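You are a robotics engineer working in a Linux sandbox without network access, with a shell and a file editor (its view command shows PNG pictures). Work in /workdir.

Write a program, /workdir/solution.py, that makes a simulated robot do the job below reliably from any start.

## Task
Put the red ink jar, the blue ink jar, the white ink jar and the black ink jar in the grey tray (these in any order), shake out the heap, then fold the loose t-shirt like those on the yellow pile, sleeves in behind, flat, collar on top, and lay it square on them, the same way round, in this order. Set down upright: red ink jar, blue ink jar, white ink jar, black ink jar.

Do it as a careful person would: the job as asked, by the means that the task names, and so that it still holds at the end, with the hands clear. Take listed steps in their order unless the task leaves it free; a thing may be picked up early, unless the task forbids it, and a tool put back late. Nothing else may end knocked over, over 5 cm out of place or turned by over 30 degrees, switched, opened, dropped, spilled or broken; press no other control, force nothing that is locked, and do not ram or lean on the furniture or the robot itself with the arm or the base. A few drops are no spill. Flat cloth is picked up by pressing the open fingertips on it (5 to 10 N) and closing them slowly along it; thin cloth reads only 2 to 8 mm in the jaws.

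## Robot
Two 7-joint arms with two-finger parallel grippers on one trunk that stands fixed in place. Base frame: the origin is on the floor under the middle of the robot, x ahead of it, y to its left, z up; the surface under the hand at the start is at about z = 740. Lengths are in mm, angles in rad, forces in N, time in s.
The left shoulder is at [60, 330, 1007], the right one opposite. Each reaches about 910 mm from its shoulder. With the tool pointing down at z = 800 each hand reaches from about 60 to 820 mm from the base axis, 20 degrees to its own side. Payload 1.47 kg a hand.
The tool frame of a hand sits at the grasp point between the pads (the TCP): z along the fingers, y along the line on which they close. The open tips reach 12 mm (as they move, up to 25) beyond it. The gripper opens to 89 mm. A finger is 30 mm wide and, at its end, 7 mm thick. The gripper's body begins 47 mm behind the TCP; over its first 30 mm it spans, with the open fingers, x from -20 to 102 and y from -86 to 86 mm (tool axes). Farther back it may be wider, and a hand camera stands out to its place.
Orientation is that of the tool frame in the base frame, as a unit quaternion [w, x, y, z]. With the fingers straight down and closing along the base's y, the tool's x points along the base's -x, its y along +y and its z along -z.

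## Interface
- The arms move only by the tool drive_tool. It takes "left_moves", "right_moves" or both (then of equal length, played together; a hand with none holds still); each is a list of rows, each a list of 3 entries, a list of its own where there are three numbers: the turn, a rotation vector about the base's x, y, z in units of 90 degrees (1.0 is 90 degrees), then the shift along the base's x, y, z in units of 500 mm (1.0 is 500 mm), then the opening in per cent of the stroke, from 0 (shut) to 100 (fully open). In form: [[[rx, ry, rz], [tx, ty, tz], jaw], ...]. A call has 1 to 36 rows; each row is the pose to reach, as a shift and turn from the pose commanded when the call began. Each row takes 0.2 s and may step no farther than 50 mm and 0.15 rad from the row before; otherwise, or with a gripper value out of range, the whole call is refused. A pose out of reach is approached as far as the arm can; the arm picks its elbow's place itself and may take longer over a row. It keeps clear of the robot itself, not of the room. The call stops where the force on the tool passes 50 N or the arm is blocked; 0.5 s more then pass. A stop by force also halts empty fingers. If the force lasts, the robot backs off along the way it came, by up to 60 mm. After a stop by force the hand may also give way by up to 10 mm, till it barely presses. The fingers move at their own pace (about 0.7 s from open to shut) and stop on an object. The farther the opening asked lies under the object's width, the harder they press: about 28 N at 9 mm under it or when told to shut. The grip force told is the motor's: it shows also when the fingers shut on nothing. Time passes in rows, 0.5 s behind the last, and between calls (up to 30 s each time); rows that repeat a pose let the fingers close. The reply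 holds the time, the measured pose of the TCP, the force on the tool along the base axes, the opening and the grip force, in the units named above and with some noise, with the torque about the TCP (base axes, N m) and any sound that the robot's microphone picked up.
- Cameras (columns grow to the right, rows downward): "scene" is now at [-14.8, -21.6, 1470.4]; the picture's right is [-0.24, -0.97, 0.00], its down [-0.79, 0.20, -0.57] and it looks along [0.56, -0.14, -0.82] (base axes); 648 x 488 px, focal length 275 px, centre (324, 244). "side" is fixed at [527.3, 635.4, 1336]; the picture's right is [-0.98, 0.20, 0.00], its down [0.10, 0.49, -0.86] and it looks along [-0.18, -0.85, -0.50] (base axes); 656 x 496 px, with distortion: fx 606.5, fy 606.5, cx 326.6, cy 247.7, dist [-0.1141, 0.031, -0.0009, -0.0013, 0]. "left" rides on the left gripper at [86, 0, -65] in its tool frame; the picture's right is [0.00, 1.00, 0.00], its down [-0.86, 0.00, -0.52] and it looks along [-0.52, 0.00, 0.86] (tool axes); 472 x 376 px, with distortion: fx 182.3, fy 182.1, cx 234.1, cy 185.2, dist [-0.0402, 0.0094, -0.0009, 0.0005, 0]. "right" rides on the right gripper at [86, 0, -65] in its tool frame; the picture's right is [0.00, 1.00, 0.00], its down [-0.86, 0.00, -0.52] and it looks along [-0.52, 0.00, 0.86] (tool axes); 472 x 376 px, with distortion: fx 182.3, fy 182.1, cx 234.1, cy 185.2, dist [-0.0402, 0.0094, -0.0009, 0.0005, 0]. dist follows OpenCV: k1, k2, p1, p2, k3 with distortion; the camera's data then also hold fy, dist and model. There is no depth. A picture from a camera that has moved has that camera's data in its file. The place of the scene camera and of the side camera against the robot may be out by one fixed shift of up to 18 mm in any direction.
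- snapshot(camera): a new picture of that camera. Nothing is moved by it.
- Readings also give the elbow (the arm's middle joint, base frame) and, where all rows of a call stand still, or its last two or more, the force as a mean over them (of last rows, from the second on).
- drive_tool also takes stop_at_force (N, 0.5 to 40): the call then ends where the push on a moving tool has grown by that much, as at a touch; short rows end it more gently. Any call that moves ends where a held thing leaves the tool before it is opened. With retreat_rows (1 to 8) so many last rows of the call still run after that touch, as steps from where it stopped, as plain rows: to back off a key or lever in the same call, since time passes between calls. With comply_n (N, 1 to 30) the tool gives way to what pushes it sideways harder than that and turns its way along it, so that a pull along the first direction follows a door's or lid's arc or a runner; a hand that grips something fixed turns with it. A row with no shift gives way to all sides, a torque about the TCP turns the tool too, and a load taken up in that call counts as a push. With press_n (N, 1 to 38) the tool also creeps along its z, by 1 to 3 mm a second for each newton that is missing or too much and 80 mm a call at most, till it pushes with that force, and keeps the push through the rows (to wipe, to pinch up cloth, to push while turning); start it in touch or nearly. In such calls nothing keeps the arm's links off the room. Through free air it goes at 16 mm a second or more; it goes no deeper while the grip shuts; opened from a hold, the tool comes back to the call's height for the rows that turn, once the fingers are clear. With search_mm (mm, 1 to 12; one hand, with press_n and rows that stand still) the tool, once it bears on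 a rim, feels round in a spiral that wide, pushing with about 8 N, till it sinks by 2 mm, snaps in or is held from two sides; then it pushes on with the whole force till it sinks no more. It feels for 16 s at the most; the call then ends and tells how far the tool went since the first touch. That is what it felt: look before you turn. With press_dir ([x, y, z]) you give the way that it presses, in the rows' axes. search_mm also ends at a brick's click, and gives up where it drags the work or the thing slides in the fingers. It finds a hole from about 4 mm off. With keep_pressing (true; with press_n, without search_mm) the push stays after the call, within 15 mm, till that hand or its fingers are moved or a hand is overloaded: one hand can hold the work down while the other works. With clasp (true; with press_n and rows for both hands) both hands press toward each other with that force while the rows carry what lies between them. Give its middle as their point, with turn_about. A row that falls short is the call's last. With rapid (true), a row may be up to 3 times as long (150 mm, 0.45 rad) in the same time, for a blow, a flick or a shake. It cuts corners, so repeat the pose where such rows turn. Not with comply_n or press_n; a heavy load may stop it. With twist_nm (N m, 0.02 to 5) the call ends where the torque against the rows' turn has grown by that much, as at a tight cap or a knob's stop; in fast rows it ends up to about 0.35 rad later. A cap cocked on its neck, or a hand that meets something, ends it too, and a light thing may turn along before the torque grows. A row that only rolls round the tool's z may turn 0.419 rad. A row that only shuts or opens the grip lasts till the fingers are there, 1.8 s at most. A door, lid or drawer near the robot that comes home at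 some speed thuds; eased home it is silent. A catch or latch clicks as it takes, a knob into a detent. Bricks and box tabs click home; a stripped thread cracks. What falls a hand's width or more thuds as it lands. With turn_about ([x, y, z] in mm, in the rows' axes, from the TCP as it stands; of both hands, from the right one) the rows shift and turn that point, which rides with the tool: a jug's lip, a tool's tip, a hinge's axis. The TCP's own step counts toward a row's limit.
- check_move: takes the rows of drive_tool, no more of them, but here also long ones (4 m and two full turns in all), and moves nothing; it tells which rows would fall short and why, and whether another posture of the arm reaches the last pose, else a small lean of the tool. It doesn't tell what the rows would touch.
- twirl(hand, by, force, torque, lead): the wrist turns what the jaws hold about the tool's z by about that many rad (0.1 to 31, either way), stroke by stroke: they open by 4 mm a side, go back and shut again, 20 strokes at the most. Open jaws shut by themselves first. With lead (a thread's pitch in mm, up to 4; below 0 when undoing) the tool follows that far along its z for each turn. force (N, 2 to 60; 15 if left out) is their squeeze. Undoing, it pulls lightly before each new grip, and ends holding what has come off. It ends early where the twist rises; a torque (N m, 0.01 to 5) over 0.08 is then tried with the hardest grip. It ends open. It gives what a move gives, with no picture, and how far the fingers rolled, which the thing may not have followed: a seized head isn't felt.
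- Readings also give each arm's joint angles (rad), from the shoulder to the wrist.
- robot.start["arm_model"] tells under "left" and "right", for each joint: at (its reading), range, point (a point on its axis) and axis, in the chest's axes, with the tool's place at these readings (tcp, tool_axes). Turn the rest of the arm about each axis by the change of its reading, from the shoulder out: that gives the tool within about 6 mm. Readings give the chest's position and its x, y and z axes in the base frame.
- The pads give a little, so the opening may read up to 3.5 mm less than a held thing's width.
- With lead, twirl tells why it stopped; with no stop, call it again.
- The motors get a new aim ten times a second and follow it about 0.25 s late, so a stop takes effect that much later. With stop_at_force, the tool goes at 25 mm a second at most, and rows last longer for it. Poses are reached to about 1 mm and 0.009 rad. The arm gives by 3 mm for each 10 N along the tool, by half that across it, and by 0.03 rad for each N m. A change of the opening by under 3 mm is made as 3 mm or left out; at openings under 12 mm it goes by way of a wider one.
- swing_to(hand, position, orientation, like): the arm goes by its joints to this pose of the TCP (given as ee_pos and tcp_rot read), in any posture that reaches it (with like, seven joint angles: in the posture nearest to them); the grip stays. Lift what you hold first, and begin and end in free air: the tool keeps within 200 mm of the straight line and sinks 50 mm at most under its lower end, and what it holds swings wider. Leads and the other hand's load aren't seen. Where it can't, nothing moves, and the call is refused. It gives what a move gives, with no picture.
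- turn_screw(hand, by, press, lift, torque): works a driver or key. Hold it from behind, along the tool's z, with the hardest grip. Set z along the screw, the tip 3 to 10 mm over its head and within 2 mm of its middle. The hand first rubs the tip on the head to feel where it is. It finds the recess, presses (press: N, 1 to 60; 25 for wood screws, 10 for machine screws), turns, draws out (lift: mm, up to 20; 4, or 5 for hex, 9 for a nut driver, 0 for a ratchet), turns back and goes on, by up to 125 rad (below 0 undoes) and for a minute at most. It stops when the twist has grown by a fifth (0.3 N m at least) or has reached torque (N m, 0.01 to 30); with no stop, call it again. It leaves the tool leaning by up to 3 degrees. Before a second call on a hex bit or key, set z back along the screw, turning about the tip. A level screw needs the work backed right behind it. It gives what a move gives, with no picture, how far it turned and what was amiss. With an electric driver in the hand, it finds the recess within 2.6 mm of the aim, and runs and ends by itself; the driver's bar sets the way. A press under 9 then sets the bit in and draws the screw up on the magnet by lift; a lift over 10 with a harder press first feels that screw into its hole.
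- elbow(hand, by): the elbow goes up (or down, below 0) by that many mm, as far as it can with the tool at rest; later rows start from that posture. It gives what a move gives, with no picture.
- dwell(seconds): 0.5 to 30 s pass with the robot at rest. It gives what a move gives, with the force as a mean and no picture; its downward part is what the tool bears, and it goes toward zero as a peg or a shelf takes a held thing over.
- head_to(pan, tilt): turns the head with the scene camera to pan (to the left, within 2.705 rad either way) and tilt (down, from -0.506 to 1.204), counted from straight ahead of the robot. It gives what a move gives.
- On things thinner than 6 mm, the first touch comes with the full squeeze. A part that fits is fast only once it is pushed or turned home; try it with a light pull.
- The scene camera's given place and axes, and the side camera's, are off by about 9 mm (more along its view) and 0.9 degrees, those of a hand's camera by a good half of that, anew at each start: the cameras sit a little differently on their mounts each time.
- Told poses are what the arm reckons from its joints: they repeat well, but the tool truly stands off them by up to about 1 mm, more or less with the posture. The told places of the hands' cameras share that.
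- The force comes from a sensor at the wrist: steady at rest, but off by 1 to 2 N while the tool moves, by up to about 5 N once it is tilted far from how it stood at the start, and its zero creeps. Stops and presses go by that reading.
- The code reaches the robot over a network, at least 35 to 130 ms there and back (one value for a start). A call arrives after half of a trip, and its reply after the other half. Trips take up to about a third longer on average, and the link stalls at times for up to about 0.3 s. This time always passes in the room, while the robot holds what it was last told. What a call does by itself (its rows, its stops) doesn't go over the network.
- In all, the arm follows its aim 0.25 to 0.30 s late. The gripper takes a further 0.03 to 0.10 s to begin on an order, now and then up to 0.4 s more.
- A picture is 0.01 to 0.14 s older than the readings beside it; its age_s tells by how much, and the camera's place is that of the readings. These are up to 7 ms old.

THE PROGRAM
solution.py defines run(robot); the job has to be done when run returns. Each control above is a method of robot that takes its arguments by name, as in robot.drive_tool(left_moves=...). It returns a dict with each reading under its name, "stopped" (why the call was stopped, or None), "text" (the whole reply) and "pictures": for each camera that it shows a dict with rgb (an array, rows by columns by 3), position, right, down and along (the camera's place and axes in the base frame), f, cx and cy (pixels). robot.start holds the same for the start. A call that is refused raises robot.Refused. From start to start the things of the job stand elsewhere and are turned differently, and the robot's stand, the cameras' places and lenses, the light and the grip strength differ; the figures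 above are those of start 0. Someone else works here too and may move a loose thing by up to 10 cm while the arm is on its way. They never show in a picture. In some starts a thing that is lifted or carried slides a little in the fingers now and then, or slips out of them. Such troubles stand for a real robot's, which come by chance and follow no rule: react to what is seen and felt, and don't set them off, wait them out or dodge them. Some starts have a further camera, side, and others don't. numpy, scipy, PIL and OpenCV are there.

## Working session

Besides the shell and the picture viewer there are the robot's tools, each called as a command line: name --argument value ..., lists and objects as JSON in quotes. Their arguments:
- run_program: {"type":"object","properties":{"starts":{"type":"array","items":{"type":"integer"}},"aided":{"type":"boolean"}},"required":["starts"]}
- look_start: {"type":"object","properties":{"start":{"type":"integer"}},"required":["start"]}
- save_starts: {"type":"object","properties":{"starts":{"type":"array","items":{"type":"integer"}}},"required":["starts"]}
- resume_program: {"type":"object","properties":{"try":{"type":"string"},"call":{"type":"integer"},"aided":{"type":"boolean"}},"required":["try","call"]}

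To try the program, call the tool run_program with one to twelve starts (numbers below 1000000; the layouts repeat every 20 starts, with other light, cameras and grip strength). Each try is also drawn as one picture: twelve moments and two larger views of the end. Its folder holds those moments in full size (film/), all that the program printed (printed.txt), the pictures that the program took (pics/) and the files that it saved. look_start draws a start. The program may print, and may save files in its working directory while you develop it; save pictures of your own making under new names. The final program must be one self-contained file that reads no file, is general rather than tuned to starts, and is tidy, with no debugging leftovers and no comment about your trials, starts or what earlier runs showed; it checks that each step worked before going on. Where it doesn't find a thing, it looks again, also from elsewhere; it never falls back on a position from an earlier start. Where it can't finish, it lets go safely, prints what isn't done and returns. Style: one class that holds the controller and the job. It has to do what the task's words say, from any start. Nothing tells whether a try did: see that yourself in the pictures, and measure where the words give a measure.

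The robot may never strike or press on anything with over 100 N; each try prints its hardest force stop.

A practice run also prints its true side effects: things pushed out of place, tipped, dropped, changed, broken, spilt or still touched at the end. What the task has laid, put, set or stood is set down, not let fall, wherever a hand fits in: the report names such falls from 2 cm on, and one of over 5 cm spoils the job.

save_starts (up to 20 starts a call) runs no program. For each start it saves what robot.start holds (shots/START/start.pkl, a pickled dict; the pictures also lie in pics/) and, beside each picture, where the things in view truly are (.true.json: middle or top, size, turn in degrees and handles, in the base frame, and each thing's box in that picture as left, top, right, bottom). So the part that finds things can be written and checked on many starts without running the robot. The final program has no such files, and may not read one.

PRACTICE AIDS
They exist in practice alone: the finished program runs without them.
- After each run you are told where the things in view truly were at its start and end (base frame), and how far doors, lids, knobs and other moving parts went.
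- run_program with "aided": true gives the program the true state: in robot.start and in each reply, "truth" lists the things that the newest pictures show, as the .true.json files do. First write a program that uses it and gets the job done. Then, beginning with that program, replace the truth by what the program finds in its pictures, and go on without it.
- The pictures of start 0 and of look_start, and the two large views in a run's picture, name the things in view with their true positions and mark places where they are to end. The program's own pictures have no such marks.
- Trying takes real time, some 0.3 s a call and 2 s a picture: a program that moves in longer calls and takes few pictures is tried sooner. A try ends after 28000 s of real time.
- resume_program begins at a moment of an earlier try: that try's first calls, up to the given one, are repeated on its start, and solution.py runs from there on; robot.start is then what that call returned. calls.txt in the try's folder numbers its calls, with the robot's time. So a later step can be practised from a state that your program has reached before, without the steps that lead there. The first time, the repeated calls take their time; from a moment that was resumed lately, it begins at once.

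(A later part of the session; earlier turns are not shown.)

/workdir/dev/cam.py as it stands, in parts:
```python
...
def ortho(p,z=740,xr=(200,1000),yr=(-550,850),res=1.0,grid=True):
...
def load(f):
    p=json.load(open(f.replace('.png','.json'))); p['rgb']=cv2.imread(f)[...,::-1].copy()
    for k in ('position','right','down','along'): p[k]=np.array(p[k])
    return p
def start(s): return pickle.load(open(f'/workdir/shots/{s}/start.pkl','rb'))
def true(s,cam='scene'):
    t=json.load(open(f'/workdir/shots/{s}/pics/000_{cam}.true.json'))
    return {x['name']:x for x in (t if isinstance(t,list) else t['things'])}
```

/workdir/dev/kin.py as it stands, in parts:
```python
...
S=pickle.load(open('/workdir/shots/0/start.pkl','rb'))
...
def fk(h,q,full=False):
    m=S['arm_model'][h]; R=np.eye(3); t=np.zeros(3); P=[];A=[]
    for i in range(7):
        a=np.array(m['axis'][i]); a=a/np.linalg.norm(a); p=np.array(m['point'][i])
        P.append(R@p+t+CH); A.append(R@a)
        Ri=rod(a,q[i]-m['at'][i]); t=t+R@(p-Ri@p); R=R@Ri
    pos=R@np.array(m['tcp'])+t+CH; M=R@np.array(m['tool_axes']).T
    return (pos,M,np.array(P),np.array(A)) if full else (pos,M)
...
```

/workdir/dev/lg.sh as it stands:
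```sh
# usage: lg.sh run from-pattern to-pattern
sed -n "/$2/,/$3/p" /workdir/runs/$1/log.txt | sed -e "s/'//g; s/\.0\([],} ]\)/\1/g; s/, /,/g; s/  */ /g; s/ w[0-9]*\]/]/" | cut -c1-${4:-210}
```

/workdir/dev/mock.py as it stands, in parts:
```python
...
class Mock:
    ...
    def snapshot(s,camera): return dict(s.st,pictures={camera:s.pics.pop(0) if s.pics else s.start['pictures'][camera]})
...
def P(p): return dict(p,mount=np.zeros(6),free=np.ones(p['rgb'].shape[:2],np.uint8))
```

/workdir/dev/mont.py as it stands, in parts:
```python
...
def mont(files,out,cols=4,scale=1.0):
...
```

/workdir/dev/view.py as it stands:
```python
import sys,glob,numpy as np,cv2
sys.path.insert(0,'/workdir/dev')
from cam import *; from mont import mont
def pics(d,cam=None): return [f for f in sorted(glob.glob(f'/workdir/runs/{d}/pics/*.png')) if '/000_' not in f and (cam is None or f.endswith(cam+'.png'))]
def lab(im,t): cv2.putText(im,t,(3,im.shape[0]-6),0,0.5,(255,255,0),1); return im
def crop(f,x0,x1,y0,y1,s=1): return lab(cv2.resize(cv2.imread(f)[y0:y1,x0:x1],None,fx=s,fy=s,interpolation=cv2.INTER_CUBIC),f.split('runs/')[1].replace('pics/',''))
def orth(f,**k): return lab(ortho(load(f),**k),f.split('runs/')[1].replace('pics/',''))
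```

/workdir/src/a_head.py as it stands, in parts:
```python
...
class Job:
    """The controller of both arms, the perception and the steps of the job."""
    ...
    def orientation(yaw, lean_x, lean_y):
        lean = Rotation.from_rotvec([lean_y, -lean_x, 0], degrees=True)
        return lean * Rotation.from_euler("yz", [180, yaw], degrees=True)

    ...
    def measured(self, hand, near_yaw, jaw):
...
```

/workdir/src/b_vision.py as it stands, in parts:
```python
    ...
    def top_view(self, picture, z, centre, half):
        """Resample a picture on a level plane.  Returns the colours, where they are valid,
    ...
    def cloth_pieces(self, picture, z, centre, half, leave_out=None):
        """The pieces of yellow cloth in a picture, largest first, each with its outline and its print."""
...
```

View /tmp/a.png

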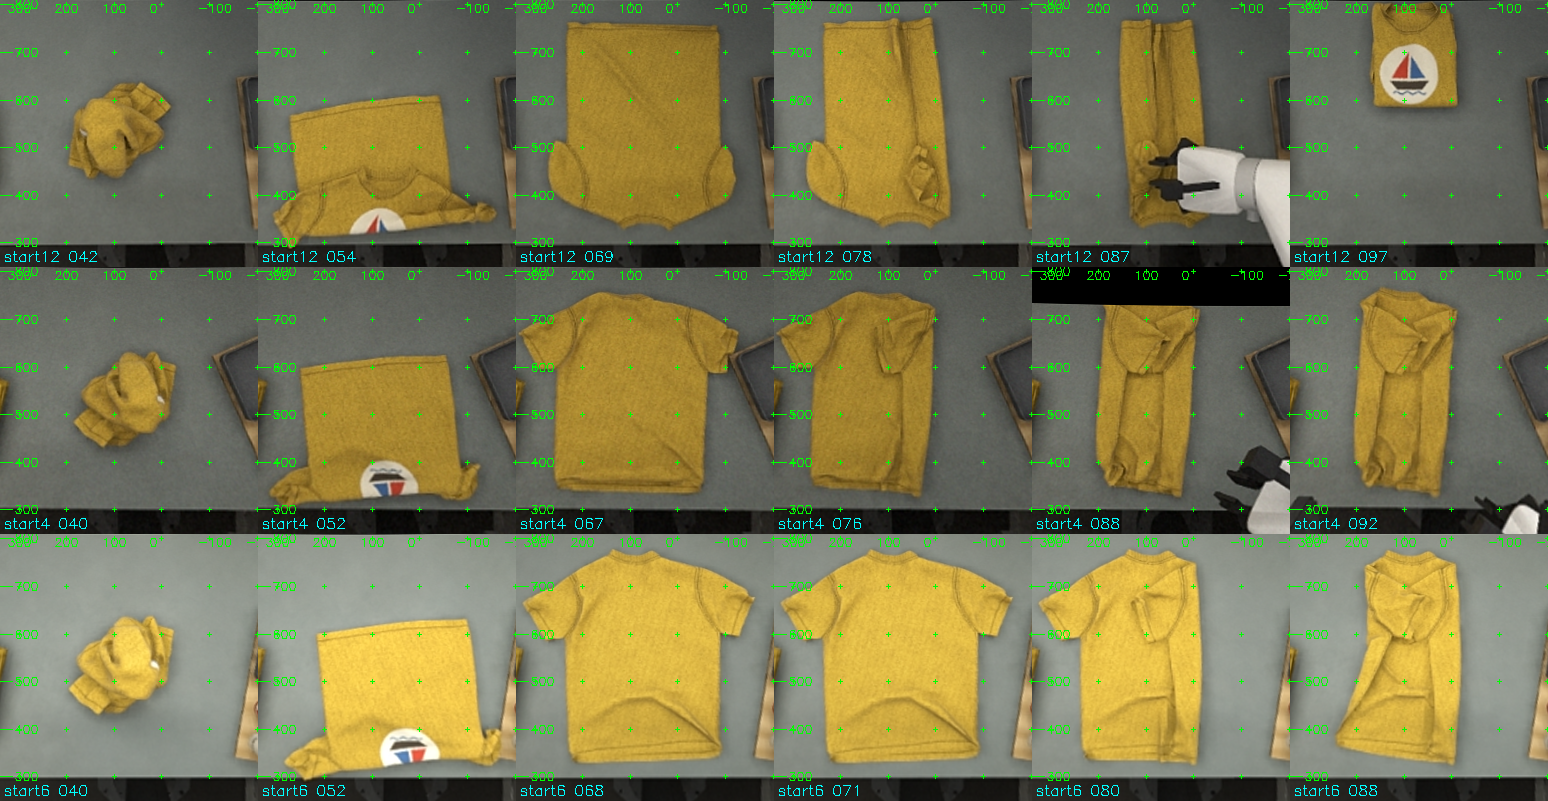

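```bash
cd /workdir; python - <<'E'
import sys; sys.path.insert(0,'dev')
from view import *
import json
t=true(0); print({k:{a:b for a,b in v.items() if a!='box'} for k,v in t.items() if k in('jar board','grey tray','folded yellow t-shirt')}); print(list(t))
ims=[]
for s in range(20):
    p=start(s)['pictures']['scene']
    ims.append(lab(ortho(p,z=750,xr=(230,830),yr=(-480,620),res=2.9),str(s)))
mont(ims,'/tmp/a.png',4)
E
cat runs/009_start12/calls.txt | sed -n 1,6p | cut -c1-300; ls runs/009_start12
```

```text
{'jar board': {'name': 'jar board', 'centre': [476.0, -275.0, 744.0], 'size': [160.0, 320.0, 9.0], 'yaw': -89.0, 'tilt': 0, 'foot_top_z': [740.0, 749.0]}, 'grey tray': {'name': 'grey tray', 'centre': [556.0, -273.0, 761.0], 'size': [150.0, 150.0, 25.0], 'yaw': -89.0, 'tilt': 0, 'foot_top_z': [749.0, 774.0]}}
['red ink jar', 'jar tray', 'blue ink jar', 'white ink jar', 'black ink jar', 'yellow t-shirt', 'jar board', 'grey tray']
1 1.2 s head_to
2 4.0 s drive_tool
3 5.5 s drive_tool
4 8.1 s drive_tool
5 8.9 s drive_tool
6 11.4 s drive_tool
calls.txt
film
film.png
log.txt
pics
printed.txt
solution.py
```

View /tmp/a.png

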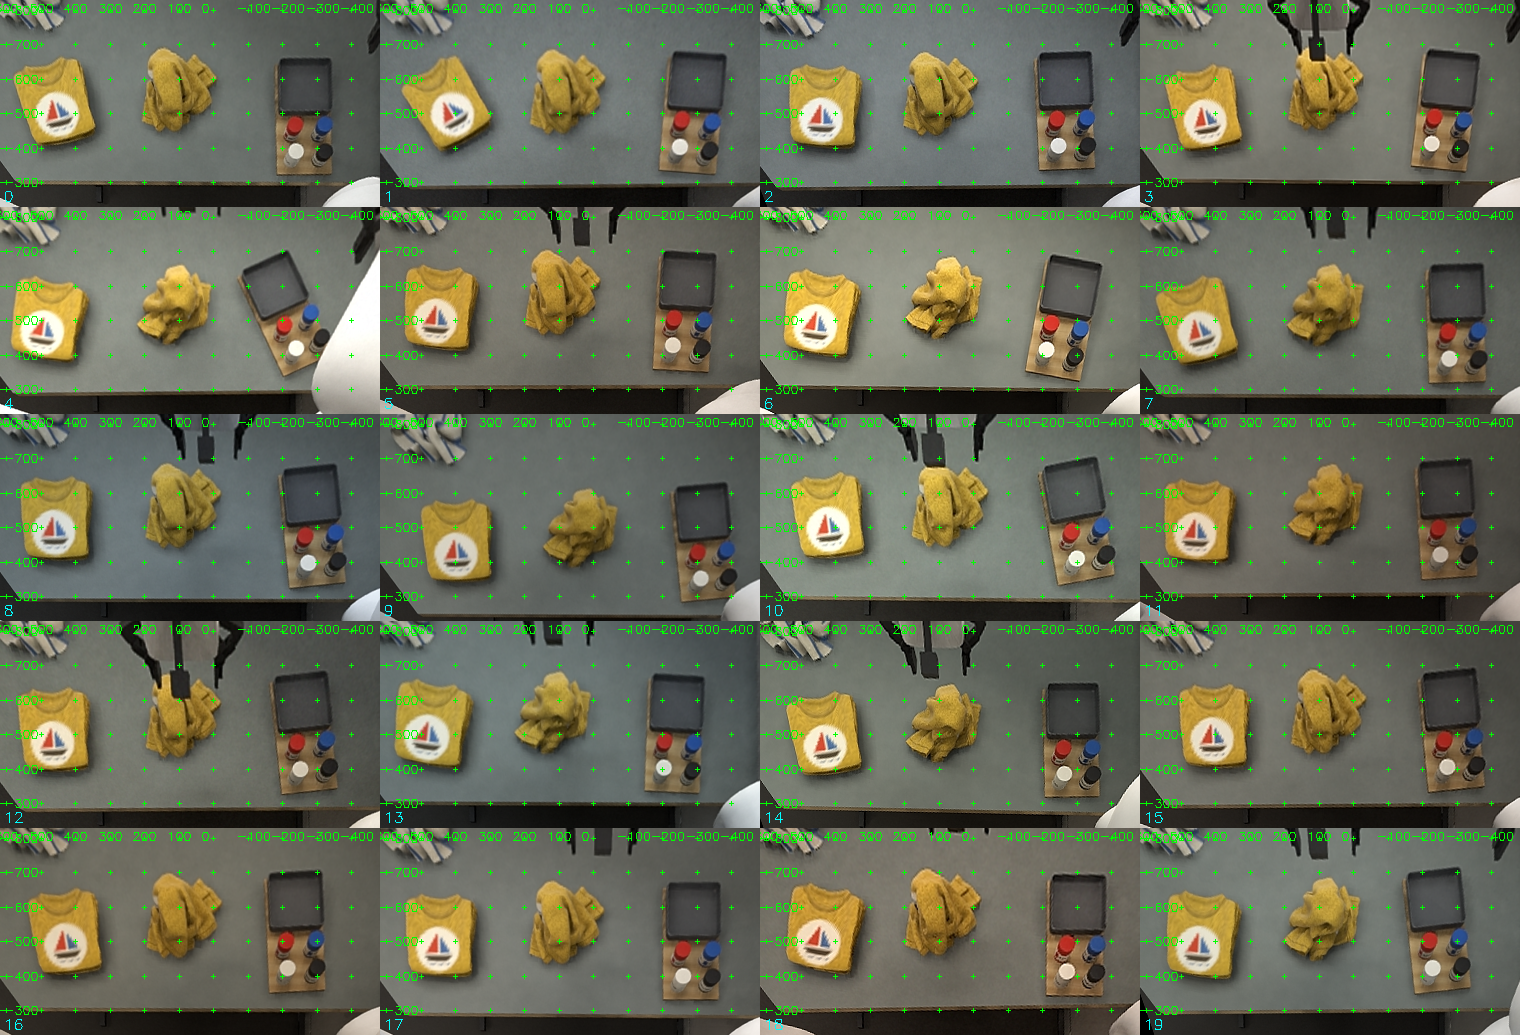

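```bash
cd /workdir; for s in 3 10; do sh dev/lg.sh 009_start$s table "pile " 200 | head -12; done; python - <<'E'
import sys; sys.path.insert(0,'dev')
from mock import *
J=solution.Job(Mock(0))
ims=[]
for r in ['009_start3','009_start10']:
    for f in pics(r,'left')[:4]:
        p=P(load(f))
        pcs=J.cloth_pieces(p,775,(520,330),400)
        print(r,f[-12:],p['position'].round(),[(q['centre'].round().tolist(),round(q['area']),q['cut'],len(q['red']),len(q['blue'])) for q in pcs])
        ims.append(f)
mont(ims,'/tmp/a.png',4,0.8)
E
```

```text
[5.3] feel_table<run ok | L [349,230,788,180,0,0] F[0.1,0.1,-0.1] o0 g22.8 | R [350,-40,787,180,0,0] F[0.5,0.4,0.2] o0 g22.9 
[7.9] touch<feel_table SHORT | L [350,230,764,180,0,0] F[0.4,0.1,0.7] o0 g22.4 want [350,230,737,180,0,0] stopped in row 10 (left hand): the force on the tool changed by as much as was asked; the comm
[8.9] touch<feel_table ok | L [350,230,804,180,0,0] F[-0.8,0.2,-0.3] o0 g22.4 
[11.5] touch<feel_table SHORT | R [350,-40,764,180,0,0] F[0,0,0.9] o0 g22.4 want [350,-40,737,180,0,0] stopped in row 10 (right hand): the force on the tool changed by as much as was asked; the comman
[12.3] touch<feel_table ok | R [350,-40,804,180,0,0] F[0.3,0.2,-0.2] o0 g22.4 
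[12.3] table {left: np.float64(739.17),right: np.float64(738.99)}
[25.6] pile False [0. 0. 0. 0. 0. 0.] None {centre: [497,434,750],size: [189,229,21],yaw: -81,tilt: 0,foot_top_z: [738,762]}
 pieces = self.cloth_pieces(picture,self.table["left"] + z,spot,420,self.pile_footprint(12))
 ~~~~~~~~~~~~~~~~~~~^^^^
 File "solution.py",line 544,in pile_footprint
 ahead = self.pile["ahead"] * (self.pile["length"] / 2 + margin)
 ~~~~~~~~~^^^^^^^^^
[5.3] feel_table<run ok | L [349,230,788,180,0,0] F[0,0.7,-0.1] o0 g21.2 | R [350,-40,788,180,0,0] F[-0.3,0,0.3] o0 g21.3 
[7.8] touch<feel_table SHORT | L [350,230,764,180,0,0] F[-0.3,0,-0.2] o0 g21.1 want [350,230,737,180,0,0] stopped in row 10 (left hand): the force on the tool changed by as much as was asked; the comm
[8.6] touch<feel_table ok | L [349,230,804,180,0,0] F[-0.5,-0.1,0] o0 g21.1 
[11.2] touch<feel_table SHORT | R [350,-40,765,180,0,0] F[-0.2,-0.3,1.1] o0 g21.1 want [350,-40,737,180,0,0] stopped in row 10 (right hand): the force on the tool changed by as much as was asked; the 
[12] touch<feel_table ok | R [349,-40,804,180,0,0] F[0,-0.1,-0.1] o0 g21.2 
[12] table {left: np.float64(739.18),right: np.float64(739.51)}
[23] pile False [0. 0. 0. 0. 0. 0.] None {centre: [523,427,750],size: [189,229,21],yaw: -85,tilt: 0,foot_top_z: [738,762]}
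 pieces = self.cloth_pieces(picture,self.table["left"] + z,spot,420,self.pile_footprint(12))
 ~~~~~~~~~~~~~~~~~~~^^^^
 File "solution.py",line 544,in pile_footprint
 ahead = self.pile["ahead"] * (self.pile["length"] / 2 + margin)
 ~~~~~~~~~^^^^^^^^^
009_start3 012_left.png [ 580.  329. 1159.] [([487.0, 427.0], 36147, False, 258, 39), ([541.0, 101.0], 25929, False, 0, 0)]
009_start3 016_left.png [ 580.  119. 1158.] [([486.0, 427.0], 37881, False, 207, 6), ([543.0, 94.0], 24617, False, 0, 0)]
009_start3 019_left.png [ 740.  399. 1159.] [([491.0, 427.0], 37133, False, 225, 7), ([542.0, 98.0], 28142, False, 0, 0)]
009_start3 023_left.png [ 480.  500. 1159.] [([486.0, 426.0], 36651, False, 248, 56), ([526.0, 123.0], 21934, True, 0, 0)]
009_start10 012_left.png [ 579.  331. 1158.] [([518.0, 412.0], 31870, False, 242, 45), ([543.0, 109.0], 23489, False, 0, 0)]
009_start10 016_left.png [ 579.  120. 1159.] [([518.0, 401.0], 33048, False, 244, 24), ([545.0, 90.0], 22272, False, 0, 0)]
009_start10 019_left.png [ 739.  400. 1158.] [([530.0, 416.0], 32746, False, 182, 9), ([555.0, 110.0], 24150, False, 0, 0)]
009_start10 023_left.png [ 479.  500. 1159.] [([509.0, 421.0], 33153, False, 204, 50), ([526.0, 131.0], 22246, True, 0, 0)]
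```

View /tmp/a.png

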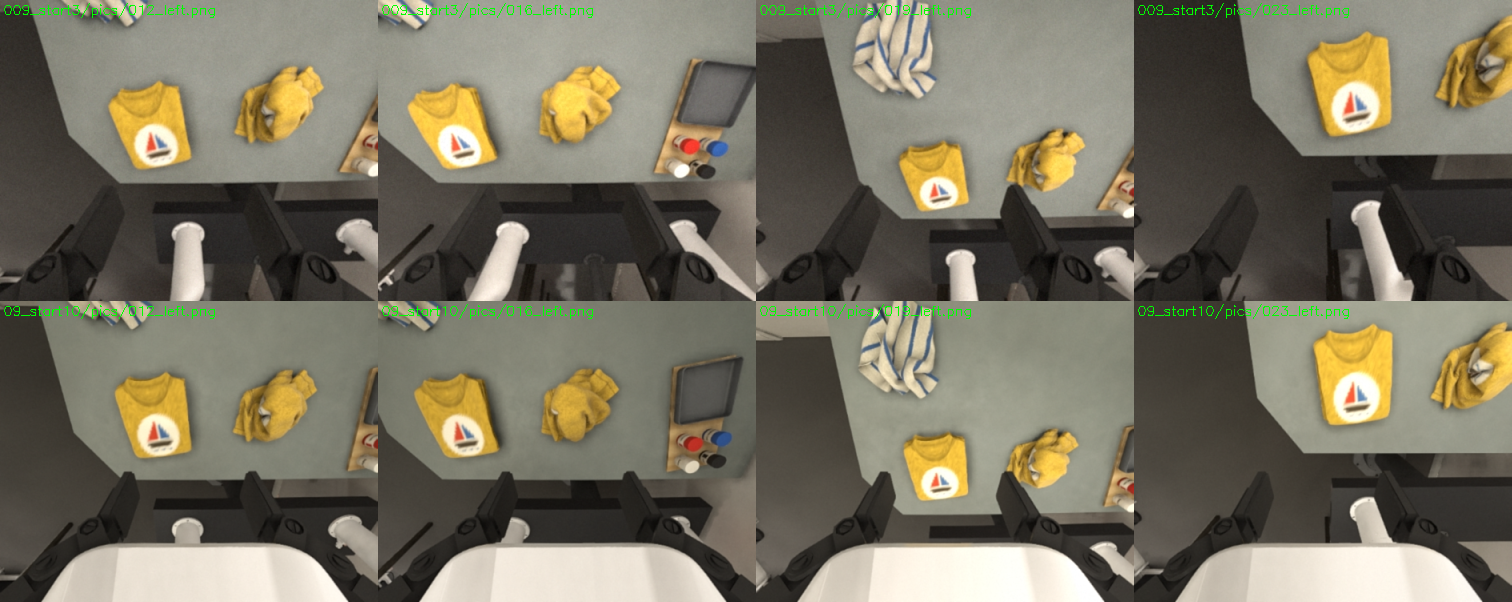

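```bash
cd /workdir; python - <<'E'
import sys; sys.path.insert(0,'dev')
from mock import *
ims=[]
for s in range(20):
    J=solution.Job(Mock(s)); 
    out=[]
    for h in ('left','right'):
        p=J.snapshot(h)
        pose=J.measured(h,0,0); R=J.orientation(*pose[3:6])
        out.append((R.inv().apply(p['position']-pose[:3]).round().tolist(), R.inv().apply(np.array(p['along'],float)).round(2).tolist(), round(p['f']), p['rgb'].shape[:2]))
        if h=='left':
            im=p['rgb'][...,::-1].copy(); c=cv2.findContours(1-p['free'],cv2.RETR_LIST,cv2.CHAIN_APPROX_NONE)[0]; cv2.drawContours(im,c,-1,(0,0,255),1); ims.append(lab(im,str(s)))
    print(s,out[0],out[1][0], 'side' in start(s)['pictures'], start(s)['pictures']['scene']['position'].round(), round(start(s)['pictures']['scene']['f']))
mont(ims,'/tmp/a.png',5,0.6)
E
```

```text
0 ([86.0, -0.0, -64.0], [-0.52, -0.0, 0.86], 182, (376, 472)) [85.0, -1.0, -66.0] True [ -15.  -22. 1470.] 275
1 ([86.0, 0.0, -64.0], [-0.52, 0.0, 0.86], 182, (376, 472)) [87.0, -1.0, -66.0] True [ -11.   -7. 1472.] 281
2 ([86.0, 0.0, -65.0], [-0.52, 0.0, 0.86], 182, (376, 472)) [87.0, -2.0, -66.0] True [ -10.  -14. 1474.] 334
3 ([87.0, -0.0, -65.0], [-0.52, 0.0, 0.86], 182, (376, 472)) [85.0, -0.0, -66.0] True [ -10.   -2. 1473.] 249
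4 ([86.0, -0.0, -64.0], [-0.52, 0.0, 0.86], 182, (376, 472)) [85.0, 1.0, -66.0] True [ -10.   -9. 1474.] 296
5 ([84.0, -0.0, -60.0], [-0.52, 0.0, 0.86], 182, (376, 472)) [85.0, -1.0, -66.0] True [ -11.  -12. 1473.] 321
6 ([86.0, -0.0, -64.0], [-0.52, -0.0, 0.86], 182, (376, 472)) [85.0, 1.0, -66.0] True [ -11.   -7. 1472.] 306
7 ([86.0, 0.0, -64.0], [-0.52, -0.0, 0.86], 182, (376, 472)) [87.0, 1.0, -66.0] True [ -11.  -17. 1474.] 279
8 ([86.0, -0.0, -64.0], [-0.52, 0.0, 0.86], 182, (376, 472)) [86.0, 2.0, -66.0] True [ -13.  -21. 1472.] 300
9 ([86.0, 0.0, -65.0], [-0.52, 0.0, 0.85], 182, (376, 472)) [88.0, -0.0, -66.0] True [ -20.  -28. 1468.] 266
10 ([87.0, 0.0, -64.0], [-0.52, -0.0, 0.86], 182, (376, 472)) [87.0, -1.0, -66.0] True [ -10.  -12. 1474.] 274
11 ([87.0, 0.0, -64.0], [-0.52, -0.0, 0.86], 182, (376, 472)) [85.0, -1.0, -64.0] True [ -11.  -15. 1474.] 270
12 ([87.0, -0.0, -65.0], [-0.52, -0.0, 0.86], 182, (376, 472)) [86.0, -2.0, -66.0] True [ -10.   -7. 1473.] 273
13 ([87.0, 0.0, -65.0], [-0.52, -0.0, 0.86], 182, (376, 472)) [86.0, -1.0, -66.0] True [ -13.  -17. 1471.] 285
14 ([86.0, -0.0, -64.0], [-0.52, 0.0, 0.86], 182, (376, 472)) [85.0, 1.0, -66.0] True [ -12.  -21. 1473.] 306
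15 ([86.0, -0.0, -65.0], [-0.52, 0.0, 0.86], 182, (376, 472)) [85.0, -1.0, -65.0] True [ -10.  -14. 1474.] 246
16 ([86.0, -1.0, -64.0], [-0.52, 0.0, 0.86], 182, (376, 472)) [84.0, 0.0, -66.0] True [ -10.  -10. 1473.] 284
17 ([86.0, 0.0, -64.0], [-0.52, -0.0, 0.85], 182, (376, 472)) [87.0, 0.0, -66.0] True [ -11.   -6. 1472.] 314
18 ([87.0, 0.0, -64.0], [-0.52, 0.0, 0.85], 182, (376, 472)) [87.0, -2.0, -66.0] True [ -10.  -15. 1474.] 249
19 ([87.0, 1.0, -65.0], [-0.52, -0.0, 0.86], 182, (376, 472)) [88.0, -1.0, -66.0] True [ -12.  -18. 1473.] 335
```

View /tmp/a.png

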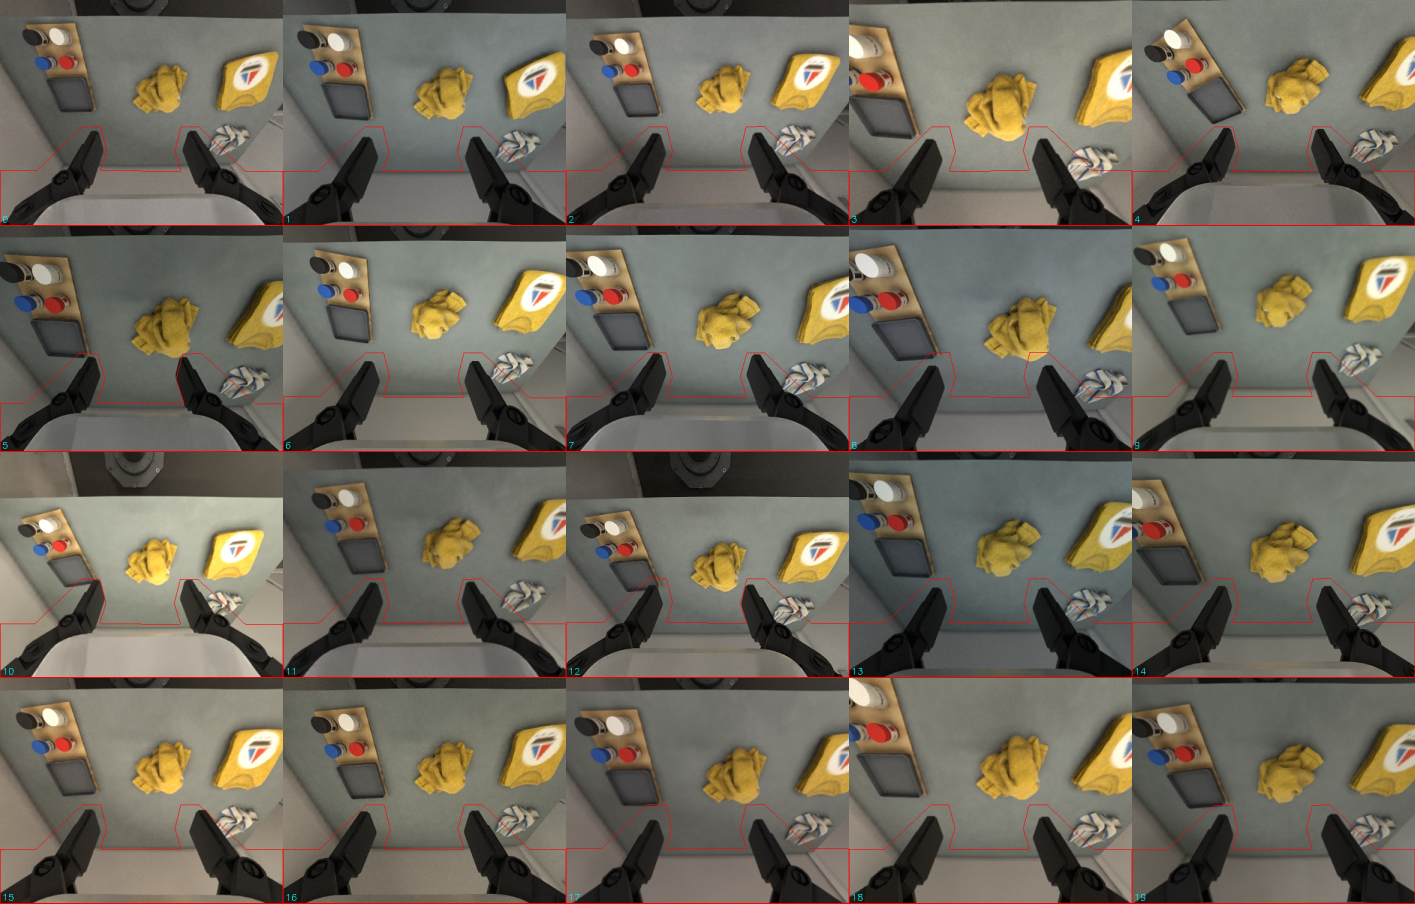

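```bash
cd /workdir; python - <<'E'
import sys; sys.path.insert(0,'dev')
from kin import *
for h in ('left',):
    m=S['arm_model'][h]
    p,M,P,A=fk(h,m['at'],True); print(np.round(P)); print(p.round(), m['range'])
    print([round(np.linalg.norm(P[i+1]-P[i])) for i in range(6)], round(np.linalg.norm(p-P[5])))
E
grep -h -i "keeps clear\|itself\|other arm" runs/00[6-9]*/log.txt | cut -c1-420 | head -8; grep -h SHORT runs/009*/log.txt | grep -v "touch<\|spread_by_ends<shake" | cut -c1-400 | sed -e 's/.*want//' | cut -c1-260 | sort | uniq -c | sort -rn | head -20
```

```text
[[  60.  330. 1007.]
 [  60.  330. 1007.]
 [  99.  312. 1297.]
 [ 138.  278. 1290.]
 [ 405.   59. 1355.]
 [ 405.   59. 1355.]
 [ 463.   10. 1258.]]
[ 463.   10. 1108.] [[-3.05433, 3.05433], [-2.02458, 2.05949], [-3.05433, 3.05433], [-0.05236, 3.15905], [-3.05433, 3.05433], [-1.65806, 3.10669], [-3.05433, 3.05433]]
[0, 293, 52, 351, 0, 123] 258
      3  [430, -250, 999, 180, 0, 0] stopped in row 6 (right hand): the arm was blocked (forearm on something outside); the commanded pose is now the measured one 
      2  [430, -250, 999, 180, 0, 0] stopped in row 3 (right hand): the arm was blocked (forearm on something outside); the commanded pose is now the measured one 
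      1  [507, 399, 988, 180, 12, 0]  time_s: 142.7 left_ee_pos: [375.0, 435.3, 812.2] left_tcp_rot: [-0.332, 0.636, -0.619, 0.32] left_ft_force: [1.9, -0.5, 0.7] left_ft_torque: [0.04, 0.24, 0.06] left_opening: 88.5 left_grip_force: 0.1 left_joint angles: [-3.054, -0
      1  [485, 127, 782, 272, -1, 28]  time_s: 122.8 left_ee_pos: [735.9, 164.0, 778.8] left_tcp_rot: [0.0, 1.0, 0.014, 0.0] left_ft_force: [0.3, 0.6, 0.1] left_ft_torque: [-0.09, 0.05, 0.0] left_opening: 36.0 
      1  [484, 44, 856, 274, -4, 59] stopped in row 2 (right hand): the arm was blocked (forearm on something outside); the commanded pose is now the measured one 
      1  [483, 67, 779, 274, -4, 60] stopped in row 8 (right hand): the arm was blocked (forearm on something outside); the commanded pose is now the measured one 
      1  [478, 68, 1189, 180, 11, 0] stopped in row 2 (right hand): the arm was blocked (forearm on something outside); the commanded pose is now the measured one 
      1  [478, 68, 1189, 180, 11, 0]  time_s: 127.6 left_ee_pos: [482.0, 64.2, 1213.1] left_tcp_rot: [0.004, 0.993, 0.002, 0.117] left_ft_force: [0.0, 0.1, 0.0] left_ft_torque: [0.0, 0.0, -0.01] left_opening: 88.8 left_grip_force: 0.0 left_joint angles: [-0.339, 0.007
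      1  [478, 68, 1189, 180, 11, 0]  time_s: 121.9 left_ee_pos: [476.2, 66.3, 1175.1] left_tcp_rot: [0.005, 0.996, 0.0, 0.09] left_ft_force: [-0.4, -0.3, -0.3] left_ft_torque: [0.04, -0.04, 0.01] left_opening: 88.9 left_grip_force: 0.0 left_joint angles: [-0.717, -0.
      1  [478, 68, 1189, 180, 11, 0]  time_s: 114.2 left_ee_pos: [471.4, 67.9, 1168.6] left_tcp_rot: [-0.002, 0.997, -0.003, 0.08] left_ft_force: [0.3, 0.6, 0.3] left_ft_torque: [-0.08, 0.04, -0.02] left_opening: 88.8 left_grip_force: 0.0 left_joint angles: [-0.529, -
      1  [478, 68, 1189, 180, 11, 0]  time_s: 108.6 left_ee_pos: [487.1, 56.7, 1225.3] left_tcp_rot: [0.021, 0.993, 0.003, 0.119] left_ft_force: [0.3, -0.4, 0.2] left_ft_torque: [0.05, 0.07, -0.01] left_opening: 88.8 left_grip_force: 0.1 left_joint angles: [-1.227, -0
      1  [478, 110, 1189, 180, 11, 0] stopped in row 1 (right hand): the arm was blocked (forearm on something outside); the commanded pose is now the measured one 
      1  [466, 175, 822, 260, 8, 50]  time_s: 144.7 left_ee_pos: [375.0, 435.3, 812.2] left_tcp_rot: [-0.332, 0.636, -0.619, 0.32] left_ft_force: [1.8, -0.6, 0.9] left_ft_torque: [0.05, 0.26, 0.07] left_opening: 8
      1  [462, 55, 851, 271, -1, 53] stopped in row 4 (right hand): the arm was blocked; the commanded pose is now the measured one 
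      1  [462, 439, 988, 180, 12, 0]  time_s: 139.0 left_ee_pos: [375.0, 435.3, 812.2] left_tcp_rot: [-0.332, 0.636, -0.619, 0.32] left_ft_force: [1.6, -0.6, 0.8] left_ft_torque: [0.05, 0.24, 0.07] left_opening: 88.5 left_grip_force: 0.1 left_joint angles: [-3.054, -0
      1  [458, 281, 778, 185, 0, 0] stopped in row 4 (left hand): the force on the tool passed its limit at 50 N (the readings are from after the stop); the commanded pose is now the mea 
      1  [454, 43, 781, 272, -2, 53] stopped in row 8 (right hand): the arm was blocked (forearm on something outside); the commanded pose is now the measured one 
      1  [454, 30, 879, 272, -1, 51] stopped in row 2 (right hand): the arm was blocked (forearm on something outside); the commanded pose is now the measured one 
      1  [448, 38, 866, 275, -4, 48] stopped in row 4 (right hand): the arm was blocked (forearm on something outside); the commanded pose is now the measured one 
      1  [446, -115, 768, 182, 0, -12]  time_s: 91.9 left_ee_pos: [434.0, 224.9, 828.4] left_tcp_rot: [-0.255, 0.967, 0.02, -0.003] left_ft_force: [0.2, -0.2, -0.1] left_ft_torque: [0.0, 0.02, -0.01] lef
```

```bash
cd /workdir; python - <<'E'
import sys; sys.path.insert(0,'dev')
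from mock import *
J=solution.Job(Mock(0))
ims=[]
for s in (0,1,2,3,4,5,6,7,8,10,11,12):
    f=pics(f'009_start{s}','left')[0]
    p=P(load(f))
    q=max(J.cloth_pieces(p,775,(520,330),400),key=lambda q:len(q['print']))
    rgb,valid,xy=J.top_view(p,775,q['centre'],170)
    hi,lo=rgb.max(-1),rgb.min(-1); g=(hi-lo<0.33*hi)&(hi>45); grey=np.median(rgb[g],0)
    n=rgb/grey*grey.mean(); r,gg,b=np.moveaxis(n,-1,0)
    m=(b>1.18*r+4)&(b>1.04*gg); red=(r>1.6*gg+8)&(r>1.5*b+8)
    print(s,grey.round(),m.sum(),red.sum(),(xy[red].mean(0)-xy[m].mean(0)).round(1))
    im=np.clip(n,0,255).astype(np.uint8)[...,::-1].copy(); im[m]=(255,0,0); im[red]=(0,0,255); ims.append(im)
mont(ims,'/tmp/a.png',6,1)
E
```

```text
0 [132. 134. 126.] 218 300 [-4.3 26. ]
1 [127. 134. 131.] 217 325 [-11.4  24.7]
2 [134. 135. 130.] 225 307 [ 3.4 26.4]
3 [143. 143. 131.] 217 301 [-2.7 27.3]
4 [105. 107.  99.] 222 296 [ 7.3 24.9]
5 [91. 95. 89.] 218 288 [ 4.3 25. ]
6 [141. 147. 137.] 242 299 [ 5.8 26.2]
7 [92. 97. 93.] 221 312 [-4.6 25.8]
8 [133. 141. 141.] 239 332 [ 1.6 27.5]
10 [134. 134. 119.] 212 284 [-1.3 25.9]
11 [119. 121. 113.] 213 281 [ 3.2 26.2]
12 [108. 111. 104.] 220 315 [ 1.2 26.3]
```

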